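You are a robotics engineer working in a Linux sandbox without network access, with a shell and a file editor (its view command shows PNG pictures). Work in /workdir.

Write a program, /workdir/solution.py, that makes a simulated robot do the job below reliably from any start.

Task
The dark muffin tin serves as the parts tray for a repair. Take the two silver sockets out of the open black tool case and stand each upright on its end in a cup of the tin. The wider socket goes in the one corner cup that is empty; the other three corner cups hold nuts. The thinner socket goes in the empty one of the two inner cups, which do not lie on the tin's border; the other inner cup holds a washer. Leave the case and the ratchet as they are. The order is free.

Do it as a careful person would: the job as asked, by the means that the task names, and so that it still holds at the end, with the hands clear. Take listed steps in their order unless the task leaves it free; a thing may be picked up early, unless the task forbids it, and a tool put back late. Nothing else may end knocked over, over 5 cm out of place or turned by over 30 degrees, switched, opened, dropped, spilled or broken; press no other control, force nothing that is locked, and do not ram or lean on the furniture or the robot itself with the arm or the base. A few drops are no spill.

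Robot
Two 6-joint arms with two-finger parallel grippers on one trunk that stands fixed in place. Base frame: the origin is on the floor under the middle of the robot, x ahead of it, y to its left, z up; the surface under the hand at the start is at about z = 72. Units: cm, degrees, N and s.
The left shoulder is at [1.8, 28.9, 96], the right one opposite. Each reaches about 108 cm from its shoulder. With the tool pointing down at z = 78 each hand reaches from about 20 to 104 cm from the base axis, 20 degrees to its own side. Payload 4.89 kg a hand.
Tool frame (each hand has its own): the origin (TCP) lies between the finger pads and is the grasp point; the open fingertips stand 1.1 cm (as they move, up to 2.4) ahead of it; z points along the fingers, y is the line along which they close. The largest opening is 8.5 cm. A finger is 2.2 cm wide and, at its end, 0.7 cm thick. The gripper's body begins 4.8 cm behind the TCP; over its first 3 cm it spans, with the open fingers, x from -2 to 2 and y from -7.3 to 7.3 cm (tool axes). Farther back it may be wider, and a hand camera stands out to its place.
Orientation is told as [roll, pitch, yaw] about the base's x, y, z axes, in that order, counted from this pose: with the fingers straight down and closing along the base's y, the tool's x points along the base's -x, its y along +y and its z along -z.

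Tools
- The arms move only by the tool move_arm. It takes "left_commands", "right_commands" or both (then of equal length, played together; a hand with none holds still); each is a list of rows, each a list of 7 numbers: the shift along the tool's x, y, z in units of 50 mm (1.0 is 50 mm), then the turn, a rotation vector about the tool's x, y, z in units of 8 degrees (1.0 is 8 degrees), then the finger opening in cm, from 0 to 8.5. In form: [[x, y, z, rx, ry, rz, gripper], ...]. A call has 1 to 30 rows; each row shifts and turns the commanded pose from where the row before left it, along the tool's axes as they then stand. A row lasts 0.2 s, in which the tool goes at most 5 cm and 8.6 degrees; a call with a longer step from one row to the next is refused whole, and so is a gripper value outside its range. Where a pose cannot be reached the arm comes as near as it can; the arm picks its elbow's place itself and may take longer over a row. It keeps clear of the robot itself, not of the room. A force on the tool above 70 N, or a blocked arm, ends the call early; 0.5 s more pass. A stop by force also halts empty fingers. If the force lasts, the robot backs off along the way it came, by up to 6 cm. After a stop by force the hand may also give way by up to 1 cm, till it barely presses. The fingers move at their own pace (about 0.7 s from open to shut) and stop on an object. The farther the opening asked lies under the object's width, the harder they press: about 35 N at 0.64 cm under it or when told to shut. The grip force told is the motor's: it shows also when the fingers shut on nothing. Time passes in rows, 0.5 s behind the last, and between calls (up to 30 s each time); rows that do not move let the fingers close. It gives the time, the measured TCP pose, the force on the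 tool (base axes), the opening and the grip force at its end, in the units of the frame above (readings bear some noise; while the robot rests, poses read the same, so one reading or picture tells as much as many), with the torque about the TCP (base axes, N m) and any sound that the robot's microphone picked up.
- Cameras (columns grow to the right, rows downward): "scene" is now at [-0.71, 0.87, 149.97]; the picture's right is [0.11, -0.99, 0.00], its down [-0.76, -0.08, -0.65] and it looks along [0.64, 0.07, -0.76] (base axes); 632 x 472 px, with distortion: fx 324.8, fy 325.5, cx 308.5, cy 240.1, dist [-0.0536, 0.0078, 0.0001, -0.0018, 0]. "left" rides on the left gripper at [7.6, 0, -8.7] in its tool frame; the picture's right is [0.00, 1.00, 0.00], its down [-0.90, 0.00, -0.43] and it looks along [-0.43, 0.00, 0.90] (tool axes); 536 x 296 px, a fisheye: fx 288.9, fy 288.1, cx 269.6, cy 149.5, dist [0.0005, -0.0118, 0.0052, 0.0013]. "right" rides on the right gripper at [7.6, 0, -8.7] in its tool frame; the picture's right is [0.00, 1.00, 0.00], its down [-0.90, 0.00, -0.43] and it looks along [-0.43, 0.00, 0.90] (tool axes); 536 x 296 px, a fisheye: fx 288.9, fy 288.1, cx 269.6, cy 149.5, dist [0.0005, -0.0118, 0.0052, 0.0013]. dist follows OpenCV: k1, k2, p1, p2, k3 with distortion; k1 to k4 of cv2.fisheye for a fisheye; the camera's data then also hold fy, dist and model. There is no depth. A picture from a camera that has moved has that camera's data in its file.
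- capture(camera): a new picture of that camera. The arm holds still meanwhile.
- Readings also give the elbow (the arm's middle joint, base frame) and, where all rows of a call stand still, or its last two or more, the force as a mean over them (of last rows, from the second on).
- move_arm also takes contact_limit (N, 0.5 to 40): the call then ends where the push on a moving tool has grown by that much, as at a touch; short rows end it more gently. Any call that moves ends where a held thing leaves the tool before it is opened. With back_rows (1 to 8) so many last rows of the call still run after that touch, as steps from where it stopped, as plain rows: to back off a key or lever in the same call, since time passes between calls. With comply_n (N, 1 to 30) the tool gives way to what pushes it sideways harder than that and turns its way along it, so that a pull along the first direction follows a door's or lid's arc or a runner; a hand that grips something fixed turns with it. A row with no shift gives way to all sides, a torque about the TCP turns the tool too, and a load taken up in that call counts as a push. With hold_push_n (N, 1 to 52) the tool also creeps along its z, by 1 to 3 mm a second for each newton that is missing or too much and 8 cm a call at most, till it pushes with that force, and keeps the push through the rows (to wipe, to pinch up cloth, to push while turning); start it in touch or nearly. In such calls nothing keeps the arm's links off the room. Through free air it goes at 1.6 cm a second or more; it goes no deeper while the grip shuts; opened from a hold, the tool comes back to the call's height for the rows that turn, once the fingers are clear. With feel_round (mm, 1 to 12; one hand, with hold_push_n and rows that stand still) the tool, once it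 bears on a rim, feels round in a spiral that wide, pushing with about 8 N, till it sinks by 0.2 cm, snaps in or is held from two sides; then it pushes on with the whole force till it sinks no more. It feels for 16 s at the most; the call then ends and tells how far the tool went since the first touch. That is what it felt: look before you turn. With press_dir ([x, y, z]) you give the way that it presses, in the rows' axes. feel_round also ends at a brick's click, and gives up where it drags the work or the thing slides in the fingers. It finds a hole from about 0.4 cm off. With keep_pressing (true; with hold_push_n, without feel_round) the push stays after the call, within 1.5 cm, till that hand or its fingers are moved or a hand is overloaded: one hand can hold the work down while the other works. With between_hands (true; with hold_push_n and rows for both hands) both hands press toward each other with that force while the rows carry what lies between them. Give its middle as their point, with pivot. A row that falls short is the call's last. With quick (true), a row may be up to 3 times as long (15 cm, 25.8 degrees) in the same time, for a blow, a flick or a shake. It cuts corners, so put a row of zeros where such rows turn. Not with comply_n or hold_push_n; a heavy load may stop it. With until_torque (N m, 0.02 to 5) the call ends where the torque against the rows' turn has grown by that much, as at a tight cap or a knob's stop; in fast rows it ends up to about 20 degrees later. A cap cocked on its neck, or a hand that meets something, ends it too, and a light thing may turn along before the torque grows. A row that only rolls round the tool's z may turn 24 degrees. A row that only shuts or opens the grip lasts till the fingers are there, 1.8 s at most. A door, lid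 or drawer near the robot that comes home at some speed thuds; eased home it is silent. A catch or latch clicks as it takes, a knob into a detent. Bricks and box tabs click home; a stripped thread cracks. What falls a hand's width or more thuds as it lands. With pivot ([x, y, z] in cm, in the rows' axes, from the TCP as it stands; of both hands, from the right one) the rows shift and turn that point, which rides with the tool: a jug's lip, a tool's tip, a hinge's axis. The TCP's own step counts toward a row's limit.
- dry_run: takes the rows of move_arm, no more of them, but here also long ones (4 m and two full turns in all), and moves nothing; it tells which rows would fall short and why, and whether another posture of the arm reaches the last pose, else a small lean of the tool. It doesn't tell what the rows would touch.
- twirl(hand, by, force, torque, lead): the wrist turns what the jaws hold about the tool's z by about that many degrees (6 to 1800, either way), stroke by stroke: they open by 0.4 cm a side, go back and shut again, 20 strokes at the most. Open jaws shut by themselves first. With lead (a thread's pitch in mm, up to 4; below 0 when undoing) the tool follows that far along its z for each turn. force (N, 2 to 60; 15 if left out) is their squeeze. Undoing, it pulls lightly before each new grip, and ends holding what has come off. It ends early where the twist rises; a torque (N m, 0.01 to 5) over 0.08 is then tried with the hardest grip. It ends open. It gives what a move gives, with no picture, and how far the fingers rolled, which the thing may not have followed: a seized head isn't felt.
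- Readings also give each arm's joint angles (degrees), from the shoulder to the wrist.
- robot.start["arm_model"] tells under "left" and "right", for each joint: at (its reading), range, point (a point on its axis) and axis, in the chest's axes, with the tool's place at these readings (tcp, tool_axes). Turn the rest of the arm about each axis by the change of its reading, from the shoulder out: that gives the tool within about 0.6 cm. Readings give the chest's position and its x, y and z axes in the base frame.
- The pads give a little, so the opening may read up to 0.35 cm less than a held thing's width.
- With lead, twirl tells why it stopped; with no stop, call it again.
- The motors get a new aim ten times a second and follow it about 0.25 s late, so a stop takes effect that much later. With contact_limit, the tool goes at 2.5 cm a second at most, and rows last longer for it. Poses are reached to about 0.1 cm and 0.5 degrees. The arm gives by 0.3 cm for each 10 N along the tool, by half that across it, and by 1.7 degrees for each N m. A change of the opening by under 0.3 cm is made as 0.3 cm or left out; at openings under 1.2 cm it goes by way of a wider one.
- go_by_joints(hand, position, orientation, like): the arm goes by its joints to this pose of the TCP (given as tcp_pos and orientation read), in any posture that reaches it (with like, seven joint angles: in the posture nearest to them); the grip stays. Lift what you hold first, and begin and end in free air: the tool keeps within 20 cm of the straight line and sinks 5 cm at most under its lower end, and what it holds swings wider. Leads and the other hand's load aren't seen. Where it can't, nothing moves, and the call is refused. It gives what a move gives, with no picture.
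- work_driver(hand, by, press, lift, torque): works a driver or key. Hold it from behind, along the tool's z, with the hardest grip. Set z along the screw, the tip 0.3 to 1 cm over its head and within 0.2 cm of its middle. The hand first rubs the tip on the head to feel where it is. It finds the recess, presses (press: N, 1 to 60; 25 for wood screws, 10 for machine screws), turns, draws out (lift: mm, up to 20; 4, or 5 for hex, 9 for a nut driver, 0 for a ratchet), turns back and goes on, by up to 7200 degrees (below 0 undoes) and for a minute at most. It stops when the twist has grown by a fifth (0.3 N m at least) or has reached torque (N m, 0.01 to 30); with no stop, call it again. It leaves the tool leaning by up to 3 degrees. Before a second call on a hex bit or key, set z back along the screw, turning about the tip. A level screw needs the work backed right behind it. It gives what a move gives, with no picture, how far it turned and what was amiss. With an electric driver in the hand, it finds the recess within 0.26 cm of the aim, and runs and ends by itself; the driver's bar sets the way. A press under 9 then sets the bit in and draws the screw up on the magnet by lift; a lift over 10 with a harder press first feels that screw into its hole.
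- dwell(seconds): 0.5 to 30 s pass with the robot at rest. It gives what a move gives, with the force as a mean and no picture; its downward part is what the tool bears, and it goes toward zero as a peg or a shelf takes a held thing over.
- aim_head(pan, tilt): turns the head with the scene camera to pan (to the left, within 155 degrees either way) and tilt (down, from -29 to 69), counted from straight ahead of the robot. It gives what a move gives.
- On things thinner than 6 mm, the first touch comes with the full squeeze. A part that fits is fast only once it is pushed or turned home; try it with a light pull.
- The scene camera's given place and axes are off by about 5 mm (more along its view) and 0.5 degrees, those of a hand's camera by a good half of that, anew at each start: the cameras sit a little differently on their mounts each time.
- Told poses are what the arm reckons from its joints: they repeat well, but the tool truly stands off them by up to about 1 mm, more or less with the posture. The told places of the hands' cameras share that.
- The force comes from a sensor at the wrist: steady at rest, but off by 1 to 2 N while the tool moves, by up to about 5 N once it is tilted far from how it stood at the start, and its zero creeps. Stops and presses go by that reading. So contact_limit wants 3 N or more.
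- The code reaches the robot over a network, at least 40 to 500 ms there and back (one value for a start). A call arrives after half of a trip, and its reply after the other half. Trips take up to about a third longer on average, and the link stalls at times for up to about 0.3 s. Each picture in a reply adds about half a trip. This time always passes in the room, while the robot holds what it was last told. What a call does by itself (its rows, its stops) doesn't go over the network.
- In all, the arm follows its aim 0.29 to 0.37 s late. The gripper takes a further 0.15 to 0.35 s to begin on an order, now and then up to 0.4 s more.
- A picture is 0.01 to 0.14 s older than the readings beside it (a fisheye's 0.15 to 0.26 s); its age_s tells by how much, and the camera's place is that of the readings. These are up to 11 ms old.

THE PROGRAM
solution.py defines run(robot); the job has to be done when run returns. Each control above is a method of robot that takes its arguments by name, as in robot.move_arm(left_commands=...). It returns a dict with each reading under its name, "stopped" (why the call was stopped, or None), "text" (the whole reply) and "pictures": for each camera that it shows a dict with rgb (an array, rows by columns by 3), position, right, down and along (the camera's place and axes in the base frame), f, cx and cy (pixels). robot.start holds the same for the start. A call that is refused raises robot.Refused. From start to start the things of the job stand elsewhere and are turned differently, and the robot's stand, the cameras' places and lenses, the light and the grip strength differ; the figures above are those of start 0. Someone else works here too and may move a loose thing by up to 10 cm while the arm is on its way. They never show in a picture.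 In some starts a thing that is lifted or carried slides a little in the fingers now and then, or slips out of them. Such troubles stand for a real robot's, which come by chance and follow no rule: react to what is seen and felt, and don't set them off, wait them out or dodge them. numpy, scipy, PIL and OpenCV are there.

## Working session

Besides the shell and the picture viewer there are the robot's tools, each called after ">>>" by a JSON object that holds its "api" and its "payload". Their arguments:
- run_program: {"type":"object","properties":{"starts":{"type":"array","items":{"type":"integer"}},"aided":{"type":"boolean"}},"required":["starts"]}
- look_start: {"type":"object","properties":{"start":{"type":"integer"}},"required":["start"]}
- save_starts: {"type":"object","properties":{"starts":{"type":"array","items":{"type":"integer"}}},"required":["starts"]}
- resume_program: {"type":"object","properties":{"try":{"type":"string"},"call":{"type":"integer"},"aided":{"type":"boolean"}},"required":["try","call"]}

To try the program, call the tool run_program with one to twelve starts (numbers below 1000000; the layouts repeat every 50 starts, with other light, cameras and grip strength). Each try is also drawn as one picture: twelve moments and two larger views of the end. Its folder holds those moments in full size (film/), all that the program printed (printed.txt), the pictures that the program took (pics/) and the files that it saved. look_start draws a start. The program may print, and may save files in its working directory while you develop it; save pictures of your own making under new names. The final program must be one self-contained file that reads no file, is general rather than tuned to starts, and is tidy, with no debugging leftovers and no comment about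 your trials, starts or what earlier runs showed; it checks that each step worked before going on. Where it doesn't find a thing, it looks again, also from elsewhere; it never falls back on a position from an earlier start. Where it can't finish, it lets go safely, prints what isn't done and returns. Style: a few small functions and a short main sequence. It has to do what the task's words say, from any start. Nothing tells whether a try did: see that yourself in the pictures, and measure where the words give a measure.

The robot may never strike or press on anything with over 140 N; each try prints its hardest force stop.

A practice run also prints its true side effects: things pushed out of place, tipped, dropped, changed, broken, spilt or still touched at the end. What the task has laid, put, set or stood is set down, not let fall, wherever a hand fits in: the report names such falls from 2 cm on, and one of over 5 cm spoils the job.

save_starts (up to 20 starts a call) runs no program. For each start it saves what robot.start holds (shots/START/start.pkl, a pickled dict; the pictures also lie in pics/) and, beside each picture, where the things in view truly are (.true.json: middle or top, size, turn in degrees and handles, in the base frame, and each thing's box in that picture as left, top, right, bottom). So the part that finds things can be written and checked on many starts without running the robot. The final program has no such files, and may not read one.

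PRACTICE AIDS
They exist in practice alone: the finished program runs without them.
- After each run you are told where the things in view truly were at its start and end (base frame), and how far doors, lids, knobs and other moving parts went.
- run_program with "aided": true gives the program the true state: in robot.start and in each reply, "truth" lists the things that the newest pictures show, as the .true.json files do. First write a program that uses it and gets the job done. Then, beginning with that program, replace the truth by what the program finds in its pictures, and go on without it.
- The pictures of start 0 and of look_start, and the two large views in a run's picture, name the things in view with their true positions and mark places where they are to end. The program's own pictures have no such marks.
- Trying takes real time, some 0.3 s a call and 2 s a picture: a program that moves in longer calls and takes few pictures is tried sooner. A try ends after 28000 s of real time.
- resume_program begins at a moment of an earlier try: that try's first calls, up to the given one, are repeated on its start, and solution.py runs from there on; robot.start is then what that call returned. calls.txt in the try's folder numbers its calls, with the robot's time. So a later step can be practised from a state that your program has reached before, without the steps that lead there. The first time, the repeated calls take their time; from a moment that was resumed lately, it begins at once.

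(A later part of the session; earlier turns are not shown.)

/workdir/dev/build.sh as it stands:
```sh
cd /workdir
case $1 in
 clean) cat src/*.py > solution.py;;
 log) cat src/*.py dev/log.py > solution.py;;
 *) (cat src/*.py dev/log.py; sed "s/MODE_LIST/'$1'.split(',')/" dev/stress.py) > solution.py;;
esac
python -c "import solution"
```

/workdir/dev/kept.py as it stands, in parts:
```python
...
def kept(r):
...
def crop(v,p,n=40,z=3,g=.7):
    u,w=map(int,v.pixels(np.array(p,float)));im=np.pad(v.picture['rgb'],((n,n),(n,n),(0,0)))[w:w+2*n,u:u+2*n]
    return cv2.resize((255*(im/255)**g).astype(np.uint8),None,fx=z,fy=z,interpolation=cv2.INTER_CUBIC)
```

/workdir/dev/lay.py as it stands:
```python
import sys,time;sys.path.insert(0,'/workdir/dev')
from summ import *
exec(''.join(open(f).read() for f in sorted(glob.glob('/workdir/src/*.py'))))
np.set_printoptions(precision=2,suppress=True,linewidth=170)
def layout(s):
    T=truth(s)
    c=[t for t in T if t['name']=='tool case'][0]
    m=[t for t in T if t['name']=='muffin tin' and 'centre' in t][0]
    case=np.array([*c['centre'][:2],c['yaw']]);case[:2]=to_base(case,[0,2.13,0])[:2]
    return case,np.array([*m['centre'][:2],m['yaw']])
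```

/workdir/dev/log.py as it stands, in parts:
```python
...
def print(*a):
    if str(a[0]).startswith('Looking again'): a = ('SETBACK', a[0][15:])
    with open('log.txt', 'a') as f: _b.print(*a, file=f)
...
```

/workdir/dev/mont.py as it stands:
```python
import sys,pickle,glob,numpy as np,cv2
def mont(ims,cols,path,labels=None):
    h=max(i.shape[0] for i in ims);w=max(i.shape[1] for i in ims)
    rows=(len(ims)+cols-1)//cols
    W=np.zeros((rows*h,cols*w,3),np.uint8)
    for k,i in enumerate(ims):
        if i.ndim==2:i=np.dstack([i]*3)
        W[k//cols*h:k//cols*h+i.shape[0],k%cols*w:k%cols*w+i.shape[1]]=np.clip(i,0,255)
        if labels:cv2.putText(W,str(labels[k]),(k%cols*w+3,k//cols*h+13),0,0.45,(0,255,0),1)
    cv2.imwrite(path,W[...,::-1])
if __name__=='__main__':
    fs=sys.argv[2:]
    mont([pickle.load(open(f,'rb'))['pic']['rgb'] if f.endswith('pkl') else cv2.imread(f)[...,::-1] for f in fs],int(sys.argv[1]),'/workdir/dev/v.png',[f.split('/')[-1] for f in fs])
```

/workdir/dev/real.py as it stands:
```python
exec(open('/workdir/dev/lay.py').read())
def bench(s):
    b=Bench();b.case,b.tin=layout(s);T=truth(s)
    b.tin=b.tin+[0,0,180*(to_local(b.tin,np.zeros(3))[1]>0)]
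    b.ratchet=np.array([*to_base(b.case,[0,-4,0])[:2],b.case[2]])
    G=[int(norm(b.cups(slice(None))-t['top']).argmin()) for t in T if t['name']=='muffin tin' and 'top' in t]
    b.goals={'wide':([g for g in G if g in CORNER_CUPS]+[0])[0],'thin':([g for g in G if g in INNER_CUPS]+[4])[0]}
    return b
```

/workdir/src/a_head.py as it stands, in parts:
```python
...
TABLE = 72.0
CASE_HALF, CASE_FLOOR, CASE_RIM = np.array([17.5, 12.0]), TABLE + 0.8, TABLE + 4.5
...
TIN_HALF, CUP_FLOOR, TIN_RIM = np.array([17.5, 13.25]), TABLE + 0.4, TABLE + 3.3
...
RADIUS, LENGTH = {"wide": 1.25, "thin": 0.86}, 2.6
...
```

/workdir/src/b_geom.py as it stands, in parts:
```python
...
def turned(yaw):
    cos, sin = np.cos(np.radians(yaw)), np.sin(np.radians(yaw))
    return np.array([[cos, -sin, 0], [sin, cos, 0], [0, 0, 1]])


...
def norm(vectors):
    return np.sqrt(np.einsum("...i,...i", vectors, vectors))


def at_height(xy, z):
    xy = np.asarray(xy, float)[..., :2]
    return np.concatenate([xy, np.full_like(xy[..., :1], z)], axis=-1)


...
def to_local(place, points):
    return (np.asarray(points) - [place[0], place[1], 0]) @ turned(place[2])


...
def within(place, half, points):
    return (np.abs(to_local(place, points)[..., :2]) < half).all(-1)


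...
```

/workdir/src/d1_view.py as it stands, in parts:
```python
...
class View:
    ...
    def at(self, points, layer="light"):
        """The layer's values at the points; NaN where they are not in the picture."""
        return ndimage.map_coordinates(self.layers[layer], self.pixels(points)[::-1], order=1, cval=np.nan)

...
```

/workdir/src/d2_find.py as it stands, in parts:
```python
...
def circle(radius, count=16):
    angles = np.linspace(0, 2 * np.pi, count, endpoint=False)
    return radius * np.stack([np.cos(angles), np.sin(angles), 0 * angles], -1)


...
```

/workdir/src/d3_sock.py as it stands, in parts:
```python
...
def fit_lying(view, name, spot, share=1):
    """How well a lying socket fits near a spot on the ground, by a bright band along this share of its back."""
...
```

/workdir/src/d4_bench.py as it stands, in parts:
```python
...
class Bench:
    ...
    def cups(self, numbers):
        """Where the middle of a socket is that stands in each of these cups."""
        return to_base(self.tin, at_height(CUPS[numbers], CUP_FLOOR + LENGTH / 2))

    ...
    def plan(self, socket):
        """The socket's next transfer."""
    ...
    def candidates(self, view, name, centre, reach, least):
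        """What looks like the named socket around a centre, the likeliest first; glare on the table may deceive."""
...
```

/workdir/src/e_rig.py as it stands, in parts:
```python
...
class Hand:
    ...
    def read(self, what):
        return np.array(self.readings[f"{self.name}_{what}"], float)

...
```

```bash
cd /workdir; sh dev/build.sh clean; cat > dev/t44.py <<'E'
exec(open('/workdir/dev/kept.py').read());exec(open('/workdir/dev/real.py').read())
b=bench(33);P=np.array([77.9,-11.3,72.86]);print('tin',b.tin,'case',b.case, 'sock in case frame',to_local(b.case,P))
ims=[]
for t,f,v in kept('keep/183'):
    if t<1000 or norm(v.position-P)>48 or np.isnan(v.at(P+circle(2))).any():continue
    l=(v.position-P)@turned(b.tin[2]);a=np.degrees(np.arctan2(-l[0],l[2]))
    q,s=fit_lying(v,'thin',at_height(P,TABLE))
    if q>.7 and len(ims)<6: print('%.0f %.2f'%(a,q),to_local(b.tin,s.centre).round(2),(s.yaw-b.tin[2])%180);ims.append(crop(v,P,40,3));S=s
cv2.imwrite('dev/v.png',np.hstack(ims)[:,:,::-1])
for yaw in (S.yaw,S.yaw+180):
    try:print(b.plan(S._replace(yaw=yaw)))
    except Setback as e:print(e)
E
python dev/t44.py; cat dev/stress.py
```

```text
tin [ 75. -29. -90.] case [ 79.2   14.63 -81.  ] sock in case frame [25.41 -5.34 72.86]
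31 0.92 [-17.9    3.08  72.86] 105.0
24 0.87 [-17.99   3.12  72.86] 106.0
19 0.77 [-17.97   3.03  72.86] 104.0
29 0.93 [-17.99   2.93  72.86] 104.0
24 0.94 [-18.02   3.05  72.86] 105.0
33 0.95 [-18.02   2.92  72.86] 105.0
Transfer(cost=np.float64(50.54020055748956), hand='right', width=2.6, spot=array([0.34, 0.  , 2.84]), pick=array([ 77.39,  -8.97,  74.82,  40.  , 105.  ]), put=array([ 82.97,  13.18,  75.62,  40.  , -95.  ]))
Transfer(cost=np.float64(49.963018530788815), hand='left', width=2.6, spot=array([0.34, 0.  , 2.84]), pick=array([ 77.39,  -8.97,  74.82,  40.  , 105.  ]), put=array([ 83.15,  12.77,  75.62,  40.  , 110.  ]))

MODE_ALL = MODE_LIST; MODES = [m for m in MODE_ALL if m not in ('drag', 'only')]
TIME_ALLOWED = 1100
_Scout = Scout
def scatter(robot):
    scout = _Scout(robot); b = scout.bench
    rng = np.random.default_rng(int(abs(robot.start['left_tcp_pos'][0]) * 1000 + robot.start['pictures']['scene']['f'] * 10))
    scout.survey(); scout.find_sockets(list(RADIUS))
    for name in RADIUS:
        mode = rng.choice(MODES)
        for _ in range(2 * (mode != 'none')):
            try:
                s = b.sockets[name]
                if s.posture != UPRIGHT: break
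                t = b.plan(s); hand = scout.hands[t.hand]; obs = b.obstacles(name); pick = approach(scout, hand, s, t)
                if not (hand.take(pick, t.width) and hand.holds()): raise Setback('not held')
                best = []
                for k in range(6):
                    if mode == 'tin': p = to_base(b.tin, [rng.uniform(-16, 0), rng.uniform(-12, 4), TIN_RIM + 2.2])
                    if mode == 'cup': p = at_height(b.cups(rng.choice([0, 1, 3, 4])) + rng.normal(size=3) * .7, TIN_RIM + 1.5)
                    if mode == 'corner': p = to_base(b.case, [rng.uniform(13, 15), rng.uniform(6, 9.5), CASE_RIM + 1])
                    if mode == 'lid': p = to_base(b.case, [rng.uniform(-12, 12), rng.uniform(8, 9.7), CASE_RIM + 1])
                    if mode == 'ratchet': p = to_base(b.case, [rng.uniform(-10, 10), rng.uniform(-3, 0), CASE_RIM + 2])
                    if mode == 'handle': p = to_base(b.case, [rng.uniform(-3.5, 3.5), rng.uniform(-14.2, -13.4), CASE_RIM + 1.5])
                    if mode == 'pair': p = to_base(b.case, [4, 3, CASE_FLOOR + 2.4]) if name == 'wide' else at_height(robot.truth['wide']['centre'], CASE_FLOOR + 3) + turned(rng.uniform(0, 360))[0] * 2.6
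                    if mode == 'table':
                        for j in range(200):
                            p = at_height((b.case + b.tin) / 2 + rng.normal(size=3) * 7, CASE_RIM + 1)
                            if ground(b.case, b.tin, name, p) == TABLE and room(obs, at_height(p, 74)) > 1.5: break
                    G = grid([pick[3] - 50, pick[3] + 40], YAWS)
                    if mode == 'lean':
                        p = at_height(b.cups(rng.choice([0, 1] if name == 'wide' else [3, 4])), CUP_FLOOR + 2.5) + (1.5 if name == 'thin' else 1.2) * np.array([turned(y)[:, 0] * np.sign(q - pick[3]) for q, y in G])
                    if mode == 'fall':
                        G = grid([pick[3]], YAWS); p = b.cups(b.goals[name]) + [0, 0, 6.5] + turned(rng.uniform(0, 360))[0] * rng.uniform(1.5, 3.5)
                    poses = poses_at(p, t.spot, *G.T); c = risk(hand.name, poses, obs, 4) + np.abs(poses[:, 3]) / 30 + rng.uniform(0, 1, len(poses))
                    best.append((c.min(), poses[c.argmin()]))
                    if c.min() < 6: break
                hand.travel(min(best, key=first)[1], obs); hand.grip(4.5); hand.rise(hand.pose); hand.look()
                print('DROP', name, mode, to_local(b.case, robot.truth[name]['centre']), to_local(b.tin, robot.truth[name]['centre'])[:2], robot.truth[name]['tilt'])
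                break
            except (Setback, KeyError) as e:
                print('DROP failed', e); hand.holds() and hand.set_down(pick); scout.find_sockets(list(RADIUS))
    if 'only' in MODE_ALL:
        for name in list(RADIUS) * 3:
            with suppress(Setback): scout.examine(name, np.array(robot.truth[name]['centre']))
        global ROUNDS
        ROUNDS = 0
    if 'drag' in MODE_ALL:
        global plan_drag
        real, done = plan_drag, []
        def plan_drag(socket, *a):
            t = real(socket, *a); done.append(socket.name)
            return t._replace(cost=t.cost - 50) if done.count(socket.name) < 2 else t
    return scout
Scout = scatter
```

View /workdir/dev/v.png

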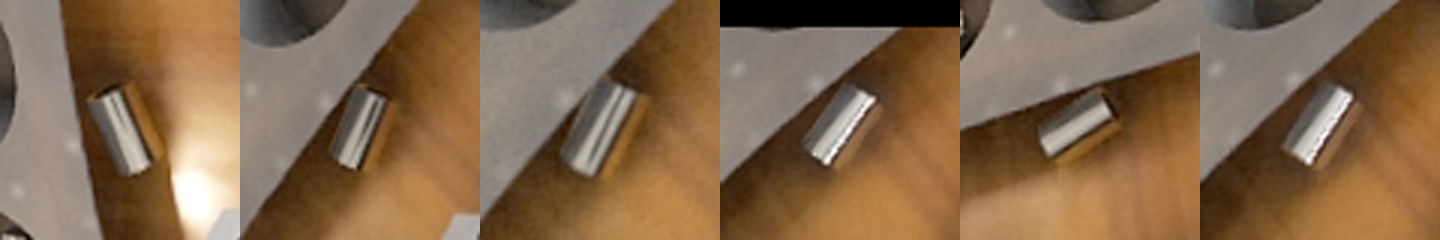

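```bash
cd /workdir; sh dev/build.sh clean; cp solution.py dev/clean_031.py; wc -l solution.py
```

```text
1106 solution.py
```

>>> {"api": "run_program", "payload": {"starts": [40,41,42,43,44,45,46,47,48,49]}}

```text
start 40: the program ran to its end; ended at 254 s after 90 calls; force stops 0; side effects: none; picture: runs/031_start40/film.png
truly, at the start (base frame, cm): socket middle [97.9, 7.4, 74.1], turned -54.0 degrees; muffin tin top [63.4, -2.6, 72.4], turned -135.0 degrees; socket middle [86.7, 22.7, 74.1], turned -53.0 degrees; muffin tin top [63.6, -14.1, 72.4], turned -135.0 degrees; tool case middle [83.6, 13.1, 74.2], turned -53.0 degrees; ratchet middle [82.1, 12.0, 74.4], turned -53.0 degrees; muffin tin middle [60.8, -17.0, 73.6], turned -135.0 degrees; washer middle [58.0, -19.8, 72.5], turned -135.0 degrees; nut middle [58.2, -31.3, 72.8], turned -135.0 degrees; nut middle [46.4, -19.6, 72.8], turned -135.0 degrees; nut middle [75.2, -14.4, 72.8], turned -135.0 degrees; poker set box middle [81.0, -39.2, 81.6], turned -133.0 degrees; photo frames box middle [81.0, -39.2, 77.1], turned -137.0 degrees; shelf kit box middle [81.0, -39.2, 73.7], turned -134.0 degrees; tool case lid middle [97.7, 23.4, 88.3], turned to 100.0 degrees (shut 0.0, open 100.0)
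truly, at the end (base frame, cm): socket middle [63.2, -2.4, 73.7], turned -100.0 degrees; muffin tin top [63.4, -2.6, 72.4], turned -135.0 degrees; socket middle [63.7, -14.0, 73.7], turned -52.0 degrees; muffin tin top [63.6, -14.1, 72.4], turned -135.0 degrees; tool case middle [83.6, 13.1, 74.2], turned -53.0 degrees; ratchet middle [82.1, 12.0, 74.4], turned -53.0 degrees; lease page middle [55.5, -60.5, 72.0], its own corners [[52.1, -43.2, 72.0], [37.9, -59.5, 72.0], [59.0, -77.8, 72.1], [73.1, -61.5, 72.1]], 100% lying open
truly, parts that move: tool case lid turns from 0 (shut) to 100 (open) degrees: 100 at the start, 100 to 100 on the way, 100 at the end; test page button slides from 0 (shut) to 2 (open) mm: -0 at the start, -0 to -0 on the way, -0 at the end
Looking again: the thin socket is not in the fingers.
The wide socket stands in its cup.
The thin socket stands in its cup.

start 41: the program ran to its end; ended at 211 s after 84 calls; force stops 0; side effects: none; picture: runs/031_start41/film.png
truly, at the start (base frame, cm): socket middle [67.9, 19.0, 74.1], turned 93.0 degrees; muffin tin top [71.7, -22.0, 72.4], turned -90.0 degrees; socket middle [68.8, 0.0, 74.1], turned 93.0 degrees; muffin tin top [80.0, -30.0, 72.4], turned -90.0 degrees; tool case middle [76.6, 6.3, 74.2], turned 93.0 degrees; ratchet middle [78.5, 6.4, 74.4], turned 93.0 degrees; tool case lid middle [59.2, 5.5, 88.3], turned to 100.0 degrees (shut 0.0, open 100.0); nut middle [71.7, -46.0, 72.8], turned -90.0 degrees; muffin tin middle [80.0, -34.0, 73.6], turned -90.0 degrees; washer middle [80.0, -38.0, 72.5], turned -90.0 degrees; charging cable middle [93.7, 38.7, 72.3]; printer cable middle [77.7, 49.3, 72.3]; nut middle [88.3, -22.0, 72.8], turned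 -90.0 degrees
truly, at the end (base frame, cm): socket middle [71.9, -22.0, 73.7], turned 168.0 degrees; muffin tin top [71.7, -22.0, 72.4], turned -90.0 degrees; socket middle [80.0, -29.9, 73.7], turned 90.0 degrees; muffin tin top [80.0, -30.0, 72.4], turned -90.0 degrees; tool case middle [76.6, 6.3, 74.2], turned 93.0 degrees; ratchet middle [78.5, 6.4, 74.4], turned 93.0 degrees
truly, parts that move: tool case lid turns from 0 (shut) to 100 (open) degrees: 100 at the start, 100 to 100 on the way, 100 at the end; test page button slides from 0 (shut) to 2 (open) mm: -0 at the start, -0 to -0 on the way, -0 at the end
The wide socket stands in its cup.
The thin socket stands in its cup.

start 42: the program ran to its end; ended at 239 s after 83 calls; force stops 0; side effects: none; picture: runs/031_start42/film.png
truly, at the start (base frame, cm): socket middle [69.5, 26.6, 74.1], turned 101.0 degrees; muffin tin top [66.7, -17.0, 72.4], turned -90.0 degrees; socket middle [73.0, 8.0, 74.1], turned 101.0 degrees; muffin tin top [75.0, -25.0, 72.4], turned -90.0 degrees; tool case middle [79.9, 15.3, 74.2], turned 101.0 degrees; ratchet middle [81.7, 15.6, 74.4], turned 101.0 degrees; tool case lid middle [62.7, 12.1, 88.3], turned to 100.0 degrees (shut 0.0, open 100.0); muffin tin middle [75.0, -29.0, 73.6], turned -90.0 degrees; washer middle [75.0, -33.0, 72.5], turned -90.0 degrees; nut middle [66.7, -41.0, 72.8], turned -90.0 degrees; nut middle [83.3, -41.0, 72.8], turned -90.0 degrees; nut middle [83.3, -17.0, 72.8], turned -90.0 degrees; poker set box middle [105.0, -30.5, 81.6], turned -88.0 degrees; printer cable middle [72.7, 54.3, 72.3]; charging cable middle [88.7, 43.7, 72.3]; photo frames box middle [105.0, -30.5, 77.1], turned -92.0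 degrees
truly, at the end (base frame, cm): socket middle [66.5, -16.9, 73.7], turned -180.0 degrees; muffin tin top [66.6, -17.0, 72.4], turned -90.0 degrees; socket middle [74.9, -25.0, 73.7], turned 99.0 degrees; muffin tin top [75.0, -25.0, 72.4], turned -90.0 degrees; tool case middle [79.9, 15.3, 74.2], turned 101.0 degrees; ratchet middle [81.7, 15.6, 74.4], turned 101.0 degrees
truly, parts that move: tool case lid turns from 0 (shut) to 100 (open) degrees: 100 at the start, 100 to 100 on the way, 100 at the end; test page button slides from 0 (shut) to 2 (open) mm: -0 at the start, -0 to -0 on the way, -0 at the end; paper tray slides from 0 (shut) to 225 (open) mm: 0 at the start, 0 to 0 on the way, 0 at the end
The wide socket stands in its cup.
The thin socket stands in its cup.

start 43: the program ran to its end; ended at 742 s after 265 calls; force stops 0; side effects: none; picture: runs/031_start43/film.png
truly, at the start (base frame, cm): socket middle [99.3, 24.7, 74.1], turned -18.0 degrees; muffin tin top [71.7, -12.0, 72.4], turned -90.0 degrees; socket middle [81.2, 30.6, 74.1], turned -18.0 degrees; muffin tin top [80.0, -20.0, 72.4], turned -90.0 degrees; tool case middle [84.3, 21.1, 74.2], turned -18.0 degrees; ratchet middle [83.8, 19.3, 74.4], turned -18.0 degrees; tool case lid middle [89.8, 37.6, 88.3], turned to 100.0 degrees (shut 0.0, open 100.0); printer cable middle [77.7, 59.3, 72.3]; muffin tin middle [80.0, -24.0, 73.6], turned -90.0 degrees; nut middle [71.7, -36.0, 72.8], turned -90.0 degrees; washer middle [80.0, -28.0, 72.5], turned -90.0 degrees; charging cable middle [93.7, 48.7, 72.3]; nut middle [88.3, -12.0, 72.8], turned -90.0 degrees
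truly, at the end (base frame, cm): socket middle [71.5, -12.0, 73.7], turned -66.0 degrees; muffin tin top [71.6, -12.0, 72.4], turned -90.0 degrees; socket middle [79.9, -19.9, 73.7], turned 147.0 degrees; muffin tin top [80.0, -20.0, 72.4], turned -90.0 degrees; tool case middle [84.3, 21.1, 74.2], turned -18.0 degrees; ratchet middle [83.8, 19.3, 74.4], turned -18.0 degrees
truly, parts that move: tool case lid turns from 0 (shut) to 100 (open) degrees: 100 at the start, 100 to 100 on the way, 100 at the end; test page button slides from 0 (shut) to 2 (open) mm: -0 at the start, -0 to -0 on the way, -0 at the end; paper tray slides from 0 (shut) to 225 (open) mm: 0 at the start, 0 to 0 on the way, 0 at the end; scanner lid turns from 0 (shut) to 80 (open) degrees: -0 at the start, -0 to -0 on the way, -0 at the end; copy button slides from 0 (shut) to 2 (open) mm: -0 at the start, -0 to -0 on the way, -0 at the end
Looking again: the left hand did not arrive (stopped in row 9 (left hand): the held thing left the tool; the commanded pose is now the measured one).
Looking again: the thin socket has slipped.
Looking again: the thin socket has slipped.
Looking again: the thin socket has slipped.
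Looking again: the thin socket has slipped.
The wide socket stands in its cup.
The thin socket stands in its cup.

start 44: the program ran to its end; ended at 661 s after 218 calls; force stops 0; side effects: none; picture: runs/031_start44/film.png
truly, at the start (base frame, cm): socket middle [88.8, 18.3, 74.1], turned 11.0 degrees; muffin tin top [71.7, -22.0, 72.4], turned -90.0 degrees; socket middle [70.1, 14.8, 74.1], turned 11.0 degrees; muffin tin top [80.0, -30.0, 72.4], turned -90.0 degrees; tool case middle [77.4, 7.9, 74.2], turned 11.0 degrees; ratchet middle [77.7, 6.1, 74.4], turned 11.0 degrees; tool case lid middle [74.2, 25.0, 88.3], turned to 100.0 degrees (shut 0.0, open 100.0); nut middle [71.7, -46.0, 72.8], turned -90.0 degrees; muffin tin middle [80.0, -34.0, 73.6], turned -90.0 degrees; washer middle [80.0, -38.0, 72.5], turned -90.0 degrees; nut middle [88.3, -22.0, 72.8], turned -90.0 degrees; nut middle [88.3, -46.0, 72.8], turned -90.0 degrees; printer cable middle [77.7, 49.3, 72.3]
truly, at the end (base frame, cm): socket middle [71.5, -21.9, 73.7], turned 27.0 degrees; muffin tin top [71.5, -22.0, 72.4], turned -90.0 degrees; socket middle [80.0, -30.1, 73.7], turned 131.0 degrees; muffin tin top [79.9, -30.0, 72.4], turned -90.0 degrees; tool case middle [77.4, 7.9, 74.2], turned 11.0 degrees; ratchet middle [77.7, 6.1, 74.4], turned 11.0 degrees
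truly, parts that move: tool case lid turns from 0 (shut) to 100 (open) degrees: 100 at the start, 100 to 100 on the way, 100 at the end; test page button slides from 0 (shut) to 2 (open) mm: -0 at the start, -0 to -0 on the way, -0 at the end; paper tray slides from 0 (shut) to 225 (open) mm: 0 at the start, 0 to 0 on the way, 0 at the end
Looking again: the right hand did not arrive (stopped in row 10 (right hand): the held thing left the tool; the commanded pose is now the measured one).
Looking again: the right hand did not arrive (stopped in row 6 (right hand): the held thing left the tool; the commanded pose is now the measured one).
Looking again: the right hand did not arrive (stopped in row 17 (right hand): the held thing left the tool; the commanded pose is now the measured one).
The wide socket stands in its cup.
The thin socket stands in its cup.

start 45: the program ran to its end; ended at 751 s after 252 calls; force stops 0; side effects: none; picture: runs/031_start45/film.png
truly, at the start (base frame, cm): socket middle [79.0, -4.3, 74.1], turned -93.0 degrees; muffin tin top [66.7, -17.0, 72.4], turned -90.0 degrees; socket middle [80.0, 14.7, 74.1], turned -93.0 degrees; muffin tin top [75.0, -25.0, 72.4], turned -90.0 degrees; tool case middle [71.6, 9.2, 74.2], turned -93.0 degrees; ratchet middle [69.7, 9.3, 74.4], turned -93.0 degrees; nut middle [66.7, -41.0, 72.8], turned -90.0 degrees; muffin tin middle [75.0, -29.0, 73.6], turned -90.0 degrees; washer middle [75.0, -33.0, 72.5], turned -90.0 degrees; tool case lid middle [89.0, 8.3, 88.3], turned to 100.0 degrees (shut 0.0, open 100.0); nut middle [83.3, -41.0, 72.8], turned -90.0 degrees; nut middle [83.3, -17.0, 72.8], turned -90.0 degrees; printer cable middle [72.7, 54.3, 72.3];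 charging cable middle [88.7, 43.7, 72.3]
truly, at the end (base frame, cm): socket middle [66.7, -16.8, 73.7], turned -103.0 degrees; muffin tin top [66.7, -16.9, 72.4], turned -90.0 degrees; socket middle [75.1, -25.0, 73.7], turned -93.0 degrees; muffin tin top [75.0, -25.0, 72.4], turned -90.0 degrees; tool case middle [71.6, 9.2, 74.2], turned -93.0 degrees; ratchet middle [69.7, 9.3, 74.4], turned -93.0 degrees
truly, parts that move: tool case lid turns from 0 (shut) to 100 (open) degrees: 100 at the start, 100 to 100 on the way, 100 at the end; test page button slides from 0 (shut) to 2 (open) mm: -0 at the start, -0 to -0 on the way, -0 at the end; copy button slides from 0 (shut) to 2 (open) mm: -0 at the start, -0 to -0 on the way, -0 at the end
Looking again: the wide socket is not in the fingers.
Looking again: the wide socket has slipped.
Looking again: the right hand did not arrive (stopped in row 8 (right hand): the held thing left the tool; the commanded pose is now the measured one).
Looking again: the wide socket has slipped.
Looking again: the wide socket has slipped.
Looking again: the wide socket has slipped.
Looking again: the wide socket has slipped.
The wide socket stands in its cup.
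The thin socket stands in its cup.

start 46: the program ran to its end; ended at 562 s after 213 calls; force stops 0; side effects: none; picture: runs/031_start46/film.png
truly, at the start (base frame, cm): socket middle [70.2, -4.0, 74.1], turned 173.0 degrees; muffin tin top [66.7, -22.0, 72.4], turned -90.0 degrees; socket middle [89.1, -6.4, 74.1], turned 173.0 degrees; muffin tin top [75.0, -30.0, 72.4], turned -90.0 degrees; tool case middle [84.3, 2.4, 74.2], turned 173.0 degrees; ratchet middle [84.5, 4.3, 74.4], turned 173.0 degrees; nut middle [66.7, -46.0, 72.8], turned -90.0 degrees; muffin tin middle [75.0, -34.0, 73.6], turned -90.0 degrees; washer middle [75.0, -38.0, 72.5], turned -90.0 degrees; tool case lid middle [82.0, -14.9, 88.3], turned to 100.0 degrees (shut 0.0, open 100.0); nut middle [83.3, -46.0, 72.8], turned -90.0 degrees; nut middle [83.3, -22.0, 72.8], turned -90.0 degrees
truly, at the end (base frame, cm): socket middle [66.6, -22.0, 73.7], turned -27.0 degrees; muffin tin top [66.6, -22.0, 72.4], turned -90.0 degrees; socket middle [75.0, -30.0, 73.7], turned 64.0 degrees; muffin tin top [75.0, -30.0, 72.4], turned -90.0 degrees; tool case middle [84.3, 2.4, 74.2], turned 173.0 degrees; ratchet middle [84.5, 4.3, 74.4], turned 173.0 degrees
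truly, parts that move: tool case lid turns from 0 (shut) to 100 (open) degrees: 100 at the start, 100 to 100 on the way, 100 at the end; test page button slides from 0 (shut) to 2 (open) mm: -0 at the start, -0 to -0 on the way, -0 at the end
Looking again: the thin socket is not in the fingers.
Looking again: the thin socket is not seen to stand in its cup.
Looking again: the thin socket is not seen to stand in its cup.
Looking again: the thin socket has slipped.
The wide socket stands in its cup.
The thin socket stands in its cup.

start 47: the program ran to its end; ended at 197 s after 73 calls; force stops 0; side effects: none; picture: runs/031_start47/film.png
truly, at the start (base frame, cm): socket middle [94.6, -0.6, 74.1], turned -103.0 degrees; muffin tin top [71.7, -17.0, 72.4], turned -90.0 degrees; socket middle [98.9, 17.9, 74.1], turned -103.0 degrees; muffin tin top [80.0, -25.0, 72.4], turned -90.0 degrees; tool case middle [89.6, 14.0, 74.2], turned -103.0 degrees; ratchet middle [87.8, 14.4, 74.4], turned -103.0 degrees; nut middle [71.7, -41.0, 72.8], turned -90.0 degrees; muffin tin middle [80.0, -29.0, 73.6], turned -90.0 degrees; washer middle [80.0, -33.0, 72.5], turned -90.0 degrees
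truly, at the end (base frame, cm): socket middle [71.8, -16.8, 73.7], turned -123.0 degrees; muffin tin top [71.8, -16.9, 72.4], turned -90.0 degrees; socket middle [79.9, -24.9, 73.7], turned -103.0 degrees; muffin tin top [80.1, -25.0, 72.4], turned -90.0 degrees; tool case middle [89.6, 14.0, 74.2], turned -103.0 degrees; ratchet middle [87.8, 14.4, 74.4], turned -103.0 degrees
truly, parts that move: tool case lid turns from 0 (shut) to 100 (open) degrees: 100 at the start, 100 to 100 on the way, 100 at the end; test page button slides from 0 (shut) to 2 (open) mm: -0 at the start, -0 to -0 on the way, -0 at the end; scanner lid turns from 0 (shut) to 80 (open) degrees: -0 at the start, -0 to -0 on the way, -0 at the end; paper tray slides from 0 (shut) to 225 (open) mm: 0 at the start, 0 to 0 on the way, 0 at the end
The wide socket stands in its cup.
The thin socket stands in its cup.

start 48: the program ran to its end; ended at 292 s after 96 calls; force stops 0; side effects: none; picture: runs/031_start48/film.png
truly, at the start (base frame, cm): socket middle [90.0, 20.8, 74.1], turned -2.0 degrees; muffin tin top [66.7, -17.0, 72.4], turned -90.0 degrees; socket middle [71.1, 21.6, 74.1], turned -2.0 degrees; muffin tin top [75.0, -25.0, 72.4], turned -90.0 degrees; tool case middle [76.6, 13.3, 74.2], turned -2.0 degrees; ratchet middle [76.5, 11.4, 74.4], turned -2.0 degrees; muffin tin middle [75.0, -29.0, 73.6], turned -90.0 degrees; nut middle [66.7, -41.0, 72.8], turned -90.0 degrees; tool case lid middle [77.4, 30.7, 88.3], turned to 100.0 degrees (shut 0.0, open 100.0); washer middle [75.0, -33.0, 72.5], turned -90.0 degrees; nut middle [83.3, -17.0, 72.8], turned -90.0 degrees; nut middle [83.3, -41.0, 72.8], turned -90.0 degrees
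truly, at the end (base frame, cm): socket middle [66.7, -17.1, 73.7], turned 0.0 degrees; muffin tin top [66.7, -17.0, 72.4], turned -90.0 degrees; socket middle [75.1, -25.0, 73.7], turned -1.0 degrees; muffin tin top [75.0, -25.0, 72.4], turned -90.0 degrees; tool case middle [76.6, 13.3, 74.2], turned -2.0 degrees; ratchet middle [76.5, 11.4, 74.4], turned -2.0 degrees
truly, parts that move: tool case lid turns from 0 (shut) to 100 (open) degrees: 100 at the start, 100 to 100 on the way, 100 at the end; test page button slides from 0 (shut) to 2 (open) mm: -0 at the start, -0 to -0 on the way, -0 at the end; paper tray slides from 0 (shut) to 225 (open) mm: 0 at the start, 0 to 0 on the way, 0 at the end
Looking again: the wide socket is not in the fingers.
The wide socket stands in its cup.
The thin socket stands in its cup.

start 49: the program ran to its end; ended at 713 s after 249 calls; force stops 0; side effects: none; picture: runs/031_start49/film.png
truly, at the start (base frame, cm): socket middle [101.8, 9.3, 74.1], turned -13.0 degrees; muffin tin top [71.7, -22.0, 72.4], turned -90.0 degrees; socket middle [83.4, 13.7, 74.1], turned -13.0 degrees; muffin tin top [80.0, -30.0, 72.4], turned -90.0 degrees; tool case middle [87.2, 4.4, 74.2], turned -13.0 degrees; ratchet middle [86.8, 2.6, 74.4], turned -13.0 degrees; nut middle [71.7, -46.0, 72.8], turned -90.0 degrees; muffin tin middle [80.0, -34.0, 73.6], turned -90.0 degrees; washer middle [80.0, -38.0, 72.5], turned -90.0 degrees; tool case lid middle [91.3, 21.4, 88.3], turned to 100.0 degrees (shut 0.0, open 100.0); nut middle [88.3, -22.0, 72.8], turned -90.0 degrees
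truly, at the end (base frame, cm): socket middle [71.4, -21.9, 73.7], turned 17.0 degrees; muffin tin top [71.5, -22.0, 72.4], turned -90.0 degrees; socket middle [79.8, -29.8, 73.7], turned 10.0 degrees; muffin tin top [79.9, -29.9, 72.4], turned -90.0 degrees; tool case middle [87.2, 4.4, 74.2], turned -13.0 degrees; ratchet middle [86.8, 2.5, 74.4], turned -13.0 degrees
truly, parts that move: tool case lid turns from 0 (shut) to 100 (open) degrees: 100 at the start, 100 to 100 on the way, 100 at the end; test page button slides from 0 (shut) to 2 (open) mm: -0 at the start, -0 to -0 on the way, -0 at the end; paper tray slides from 0 (shut) to 225 (open) mm: 0 at the start, 0 to 0 on the way, 0 at the end
Looking again: the wide socket is not in the fingers.
Looking again: the thin socket has slipped.
Looking again: the thin socket has slipped.
Looking again: the right hand did not arrive (stopped in row 6 (right hand): the held thing left the tool; the commanded pose is now the measured one).
Looking again: the right hand did not arrive (stopped in row 7 (right hand): the held thing left the tool; the commanded pose is now the measured one).
The wide socket stands in its cup.
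The thin socket stands in its cup.
```

```bash
cd /workdir; for s in 40 45 46 48 49 43 44; do mkdir -p keep/$s; cp -r runs/031_start$s/pics runs/031_start$s/calls.txt runs/031_start$s/printed.txt keep/$s/; done; ls runs/031_start46 runs/031_start46/film; cat runs/031_start46/printed.txt | cut -c1-200; cat dev/pics.py; sed -n 1,12p runs/031_start46/calls.txt | cut -c1-200
cat > dev/ends.py <<'E'
exec(open('/workdir/dev/kept.py').read())
import sys
E
```

```text
runs/031_start46:
calls.txt
film
film.png
pics
printed.txt
solution.py

runs/031_start46/film:
00_0s.png
01_20s.png
02_59s.png
03_77s.png
04_111s.png
05_148s.png
06_191s.png
07_246s.png
08_312s.png
09_371s.png
10_473s.png
11_562s.png
Looking again: the thin socket is not in the fingers.
Looking again: the thin socket is not seen to stand in its cup.
Looking again: the thin socket is not seen to stand in its cup.
Looking again: the thin socket has slipped.
The wide socket stands in its cup.
The thin socket stands in its cup.
import sys,glob,cv2,numpy as np
sys.path.insert(0,'dev');from mont import mont
r=sys.argv[1];t0,t1=map(float,sys.argv[2:4]);zmax=float(sys.argv[4]) if len(sys.argv)>4 else 100
import json
T=[float(l.split()[1]) for l in open(r+'/calls.txt') if 'capture' in l]
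F=[f for f in sorted(glob.glob(r+'/p/*.png'),key=lambda f:int(f.split('/')[-1].split('_')[0])) if '/000_' not in f];ims=[];lab=[]
for t,f in zip(T,F):
    if t0<=t<=t1 and json.load(open(f[:-3]+'json'))['position'][2]<zmax:
        im=cv2.imread(f)[:,:,::-1];ims.append(cv2.resize((255*(im/255)**.7).astype(np.uint8),(402,222)));lab.append('%s %.0f'%(f.split('/')[-1][:5],t))
print(len(T),len(F),len(ims));mont(ims[:16],4,'dev/v.png',lab[:16])
1 1.4 s aim_head
2 3.3 s move_arm
3 5.3 s move_arm
4 8.8 s move_arm
5 11.7 s move_arm
6 11.7 s capture
7 15.9 s move_arm
8 15.9 s capture
9 20.0 s move_arm
10 23.5 s move_arm
11 23.5 s capture
12 26.8 s move_arm
```

>>> {"api": "save_starts", "payload": {"starts": [40,41,42,43,44,45,46,47,48,49]}}

```text
shots/40: start.pkl, pics/000_scene.true.json, pics/000_right.true.json, pics/000_left.true.json
shots/41: start.pkl, pics/000_scene.true.json, pics/000_right.true.json, pics/000_left.true.json
shots/42: start.pkl, pics/000_scene.true.json, pics/000_right.true.json, pics/000_left.true.json
shots/43: start.pkl, pics/000_scene.true.json, pics/000_right.true.json, pics/000_left.true.json
shots/44: start.pkl, pics/000_scene.true.json, pics/000_right.true.json, pics/000_left.true.json
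shots/45: start.pkl, pics/000_scene.true.json, pics/000_right.true.json, pics/000_left.true.json
shots/46: start.pkl, pics/000_scene.true.json, pics/000_right.true.json, pics/000_left.true.json
shots/47: start.pkl, pics/000_scene.true.json, pics/000_right.true.json, pics/000_left.true.json
shots/48: start.pkl, pics/000_scene.true.json, pics/000_right.true.json, pics/000_left.true.json
shots/49: start.pkl, pics/000_scene.true.json, pics/000_right.true.json, pics/000_left.true.json
```

```bash
cd /workdir; cat > dev/ends.py <<'E'
exec(open('/workdir/dev/kept.py').read());exec(open('/workdir/dev/real.py').read())
import sys
from mont import mont
ims=[];lab=[]
for r in sys.argv[1:]:
    s=int(r.split('start')[1]);b=bench(s%50);V=list(kept(r))[-4:]
    for n in RADIUS:
        P=b.cups(b.goals[n]);v=min((v for t,f,v in V if not np.isnan(v.at(P+circle(2))).any()),key=lambda v:norm(v.position-P)-.8*norm((v.position-P)[:2]))
        ims.append(crop(v,P,36,2));lab.append(f'{s} {n}')
mont(ims,10,'dev/v.png',lab)
E
python dev/ends.py runs/031_start4?
```

```text
(no output)
```

View /workdir/dev/v.png

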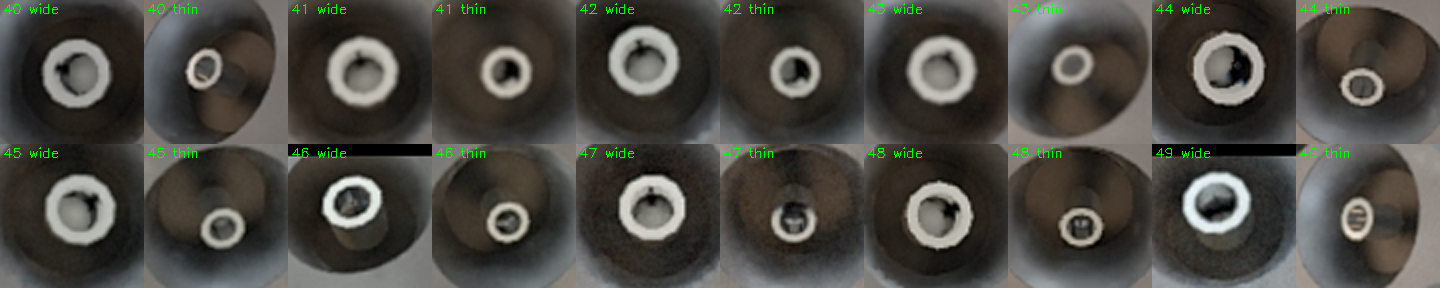

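```bash
cd /workdir; for s in 40 45 46 48 49 43 44; do mv keep/$s/pics keep/$s/p; done; python dev/pics.py keep/46 100 420 104
```

```text
68 68 22
```

View /workdir/dev/v.png

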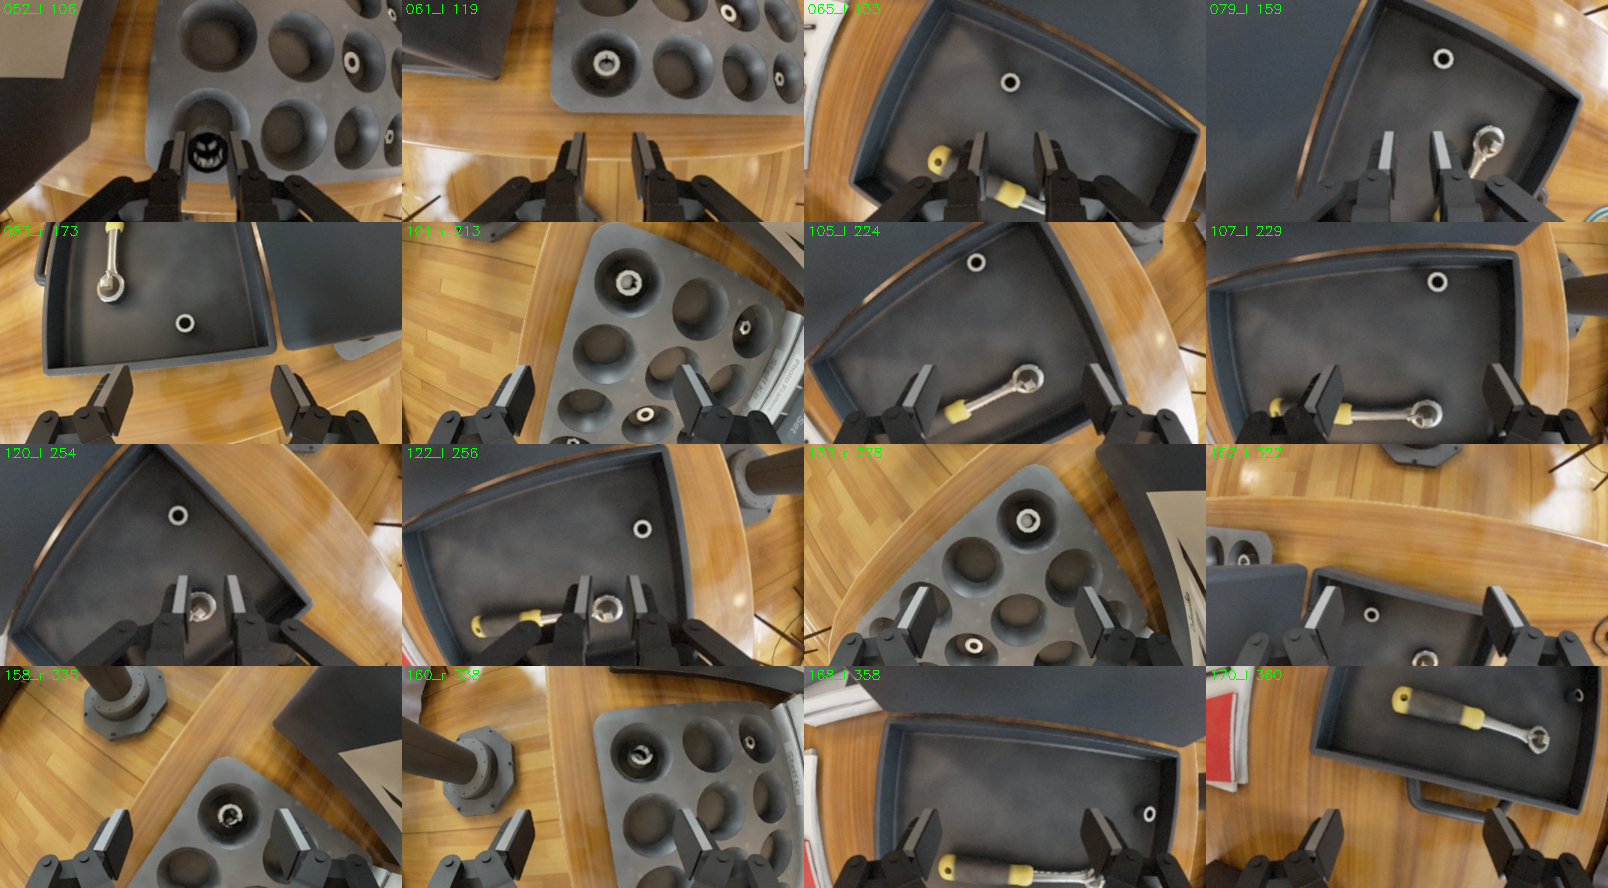

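```bash
cd /workdir; cat > dev/track.py <<'E'
exec(open('/workdir/dev/kept.py').read());exec(open('/workdir/dev/real.py').read())
import sys
r=sys.argv[1];b=bench(int(r.split('/')[-1].split('start')[-1])%50);t0,t1=map(float,sys.argv[2:4])
for t,f,v in kept(r):
    if t0<t<t1 and v.position[2]<104:
        o=[]
        for n in sys.argv[4:]:
            c=b.candidates(v,n,v.position+v.axes[2]*25,16,.45)
            o+=[(n,s.posture[0],*to_local(b.case,s.centre).round(1).tolist()) for s in c[:1]]
        if o:print(int(t),f[:5],*o,end=' | ')
print()
E
python dev/track.py keep/46 120 570 thin;python dev/track.py keep/48 30 200 wide;python dev/track.py keep/40 30 260 thin
```

```text
132 065_l ('thin', 'u', -5.9, 6.0, 74.1) | 159 079_l ('thin', 'u', 13.6, 3.8, 74.1) | 173 083_r ('thin', 'u', 13.4, 3.7, 74.1) | 224 105_l ('thin', 'u', 9.8, 9.0, 74.1) | 228 107_l ('thin', 'u', 9.7, 9.0, 74.1) | 254 120_l ('thin', 'u', 13.5, 4.0, 74.1) | 256 122_l ('thin', 'u', 13.5, 4.0, 74.1) | 322 152_l ('thin', 'u', 13.5, 4.0, 74.1) | 337 160_r ('thin', 'l', 15.2, 24.7, 73.3) | 363 172_l ('thin', 'u', 13.5, 3.9, 74.1) | 371 177_l ('thin', 'u', 13.5, 3.9, 74.1) | 413 196_l ('thin', 'u', 13.5, 4.0, 74.1) | 429 201_r ('thin', 'u', 13.5, 3.8, 74.1) | 483 221_l ('thin', 'u', 12.8, 4.9, 74.1) | 496 224_r ('thin', 'u', 13.0, 4.8, 74.1) | 528 239_r ('thin', 'u', 5.4, 31.3, 73.7) | 554 249_r ('thin', 'u', 5.5, 31.0, 73.7) | 556 252_r ('thin', 'u', 5.5, 31.1, 73.7) | 
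69 034_l ('wide', 'u', 13.1, 5.9, 74.1) | 88 042_r ('wide', 'u', 13.3, 6.0, 74.1) | 137 064_r ('wide', 'u', 6.3, 4.5, 74.1) | 157 072_l ('wide', 'u', 6.3, 4.4, 74.1) | 173 076_r ('wide', 'u', 6.2, 4.2, 74.1) | 
67 032_l ('thin', 'u', -5.8, 6.2, 74.1) | 78 037_l ('thin', 'u', -5.7, 6.1, 74.1) | 100 048_l ('thin', 'l', -3.2, -25.7, 76.2) | 127 061_l ('thin', 'u', -5.8, 6.2, 74.1) | 169 081_l ('thin', 'u', -0.2, 2.1, 74.1) | 176 084_l ('thin', 'u', -0.2, 2.2, 74.1) | 193 091_l ('thin', 'l', 0.9, -27.8, 73.3) | 207 099_l ('thin', 'u', 9.7, -34.3, 73.7) | 237 110_l ('thin', 'l', 10.4, -34.8, 73.3) | 248 114_r ('thin', 'u', 9.6, -34.5, 73.7) | 
```

```bash
cd /workdir; cat > dev/track2.py <<'E'
exec(open('/workdir/dev/kept.py').read());exec(open('/workdir/dev/real.py').read())
import sys
for r in sys.argv[1:]:
    b=bench(int(r.split('/')[-1].split('start')[-1])%50);prev=[];said=[];print(r,end=': ')
    for t,f,v in kept(r):
        if v.position[2]<101:
            c=[s for n in RADIUS for s in b.candidates(v,n,v.position+v.axes[2]*25,12,.55)[:1]]
            for s in c:
                if any(norm(s.centre-p.centre)<1 for p in prev) and not any(norm(s.centre-p.centre)<1 for p in said):
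                    said.append(s);w='case' if within(b.case,CASE_HALF,s.centre) else 'tin' if within(b.tin,TIN_HALF,s.centre) else 'TABLE'
                    print(int(t),s.posture[0],w,*to_local(b.case if w=='case' else b.tin,s.centre)[:2].round(0).astype(int).tolist(),end=' | ')
            prev=prev[-3:]+c
    print()
E
python dev/track2.py keep/43 keep/44 keep/45 keep/49
```

```text
keep/43: 84 u case 13 6 | 128 u case -6 6 | 187 l case 15 -9 | 244 l case 12 -7 | 274 u case -14 4 | 316 l case -3 6 | 353 u case -10 4 | 422 l case -8 6 | 452 l case -14 -4 | 509 l case -13 -5 | 611 l case -12 2 | 725 u tin -4 0 | 
keep/44: 104 u case 13 6 | 148 u case -6 6 | 198 u tin -12 -9 | 233 l case -2 -9 | 265 l case -9 4 | 316 u case 4 4 | 367 i case 1 3 | 402 l case -10 4 | 460 u case -13 4 | 543 l TABLE -23 -7 | 651 u tin -4 0 | 
keep/45: 86 u case 13 6 | 123 u case -6 6 | 137 u case 6 5 | 233 u tin -4 0 | 358 l case 14 2 | 427 l case 13 2 | 540 l case -1 -1 | 618 u case 1 -1 | 676 u case 1 1 | 745 u tin -12 -8 | 
keep/49: 97 u case 13 6 | 139 u case -6 6 | 175 u case 3 4 | 218 l case -1 1 | 264 l case -1 0 | 317 u tin -12 -8 | 346 l case 4 5 | 392 l case -7 -1 | 441 l case -13 0 | 490 u case -5 4 | 541 l case 2 -7 | 601 l case -9 4 | 633 u case -13 4 | 695 u tin -4 0 | 
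```

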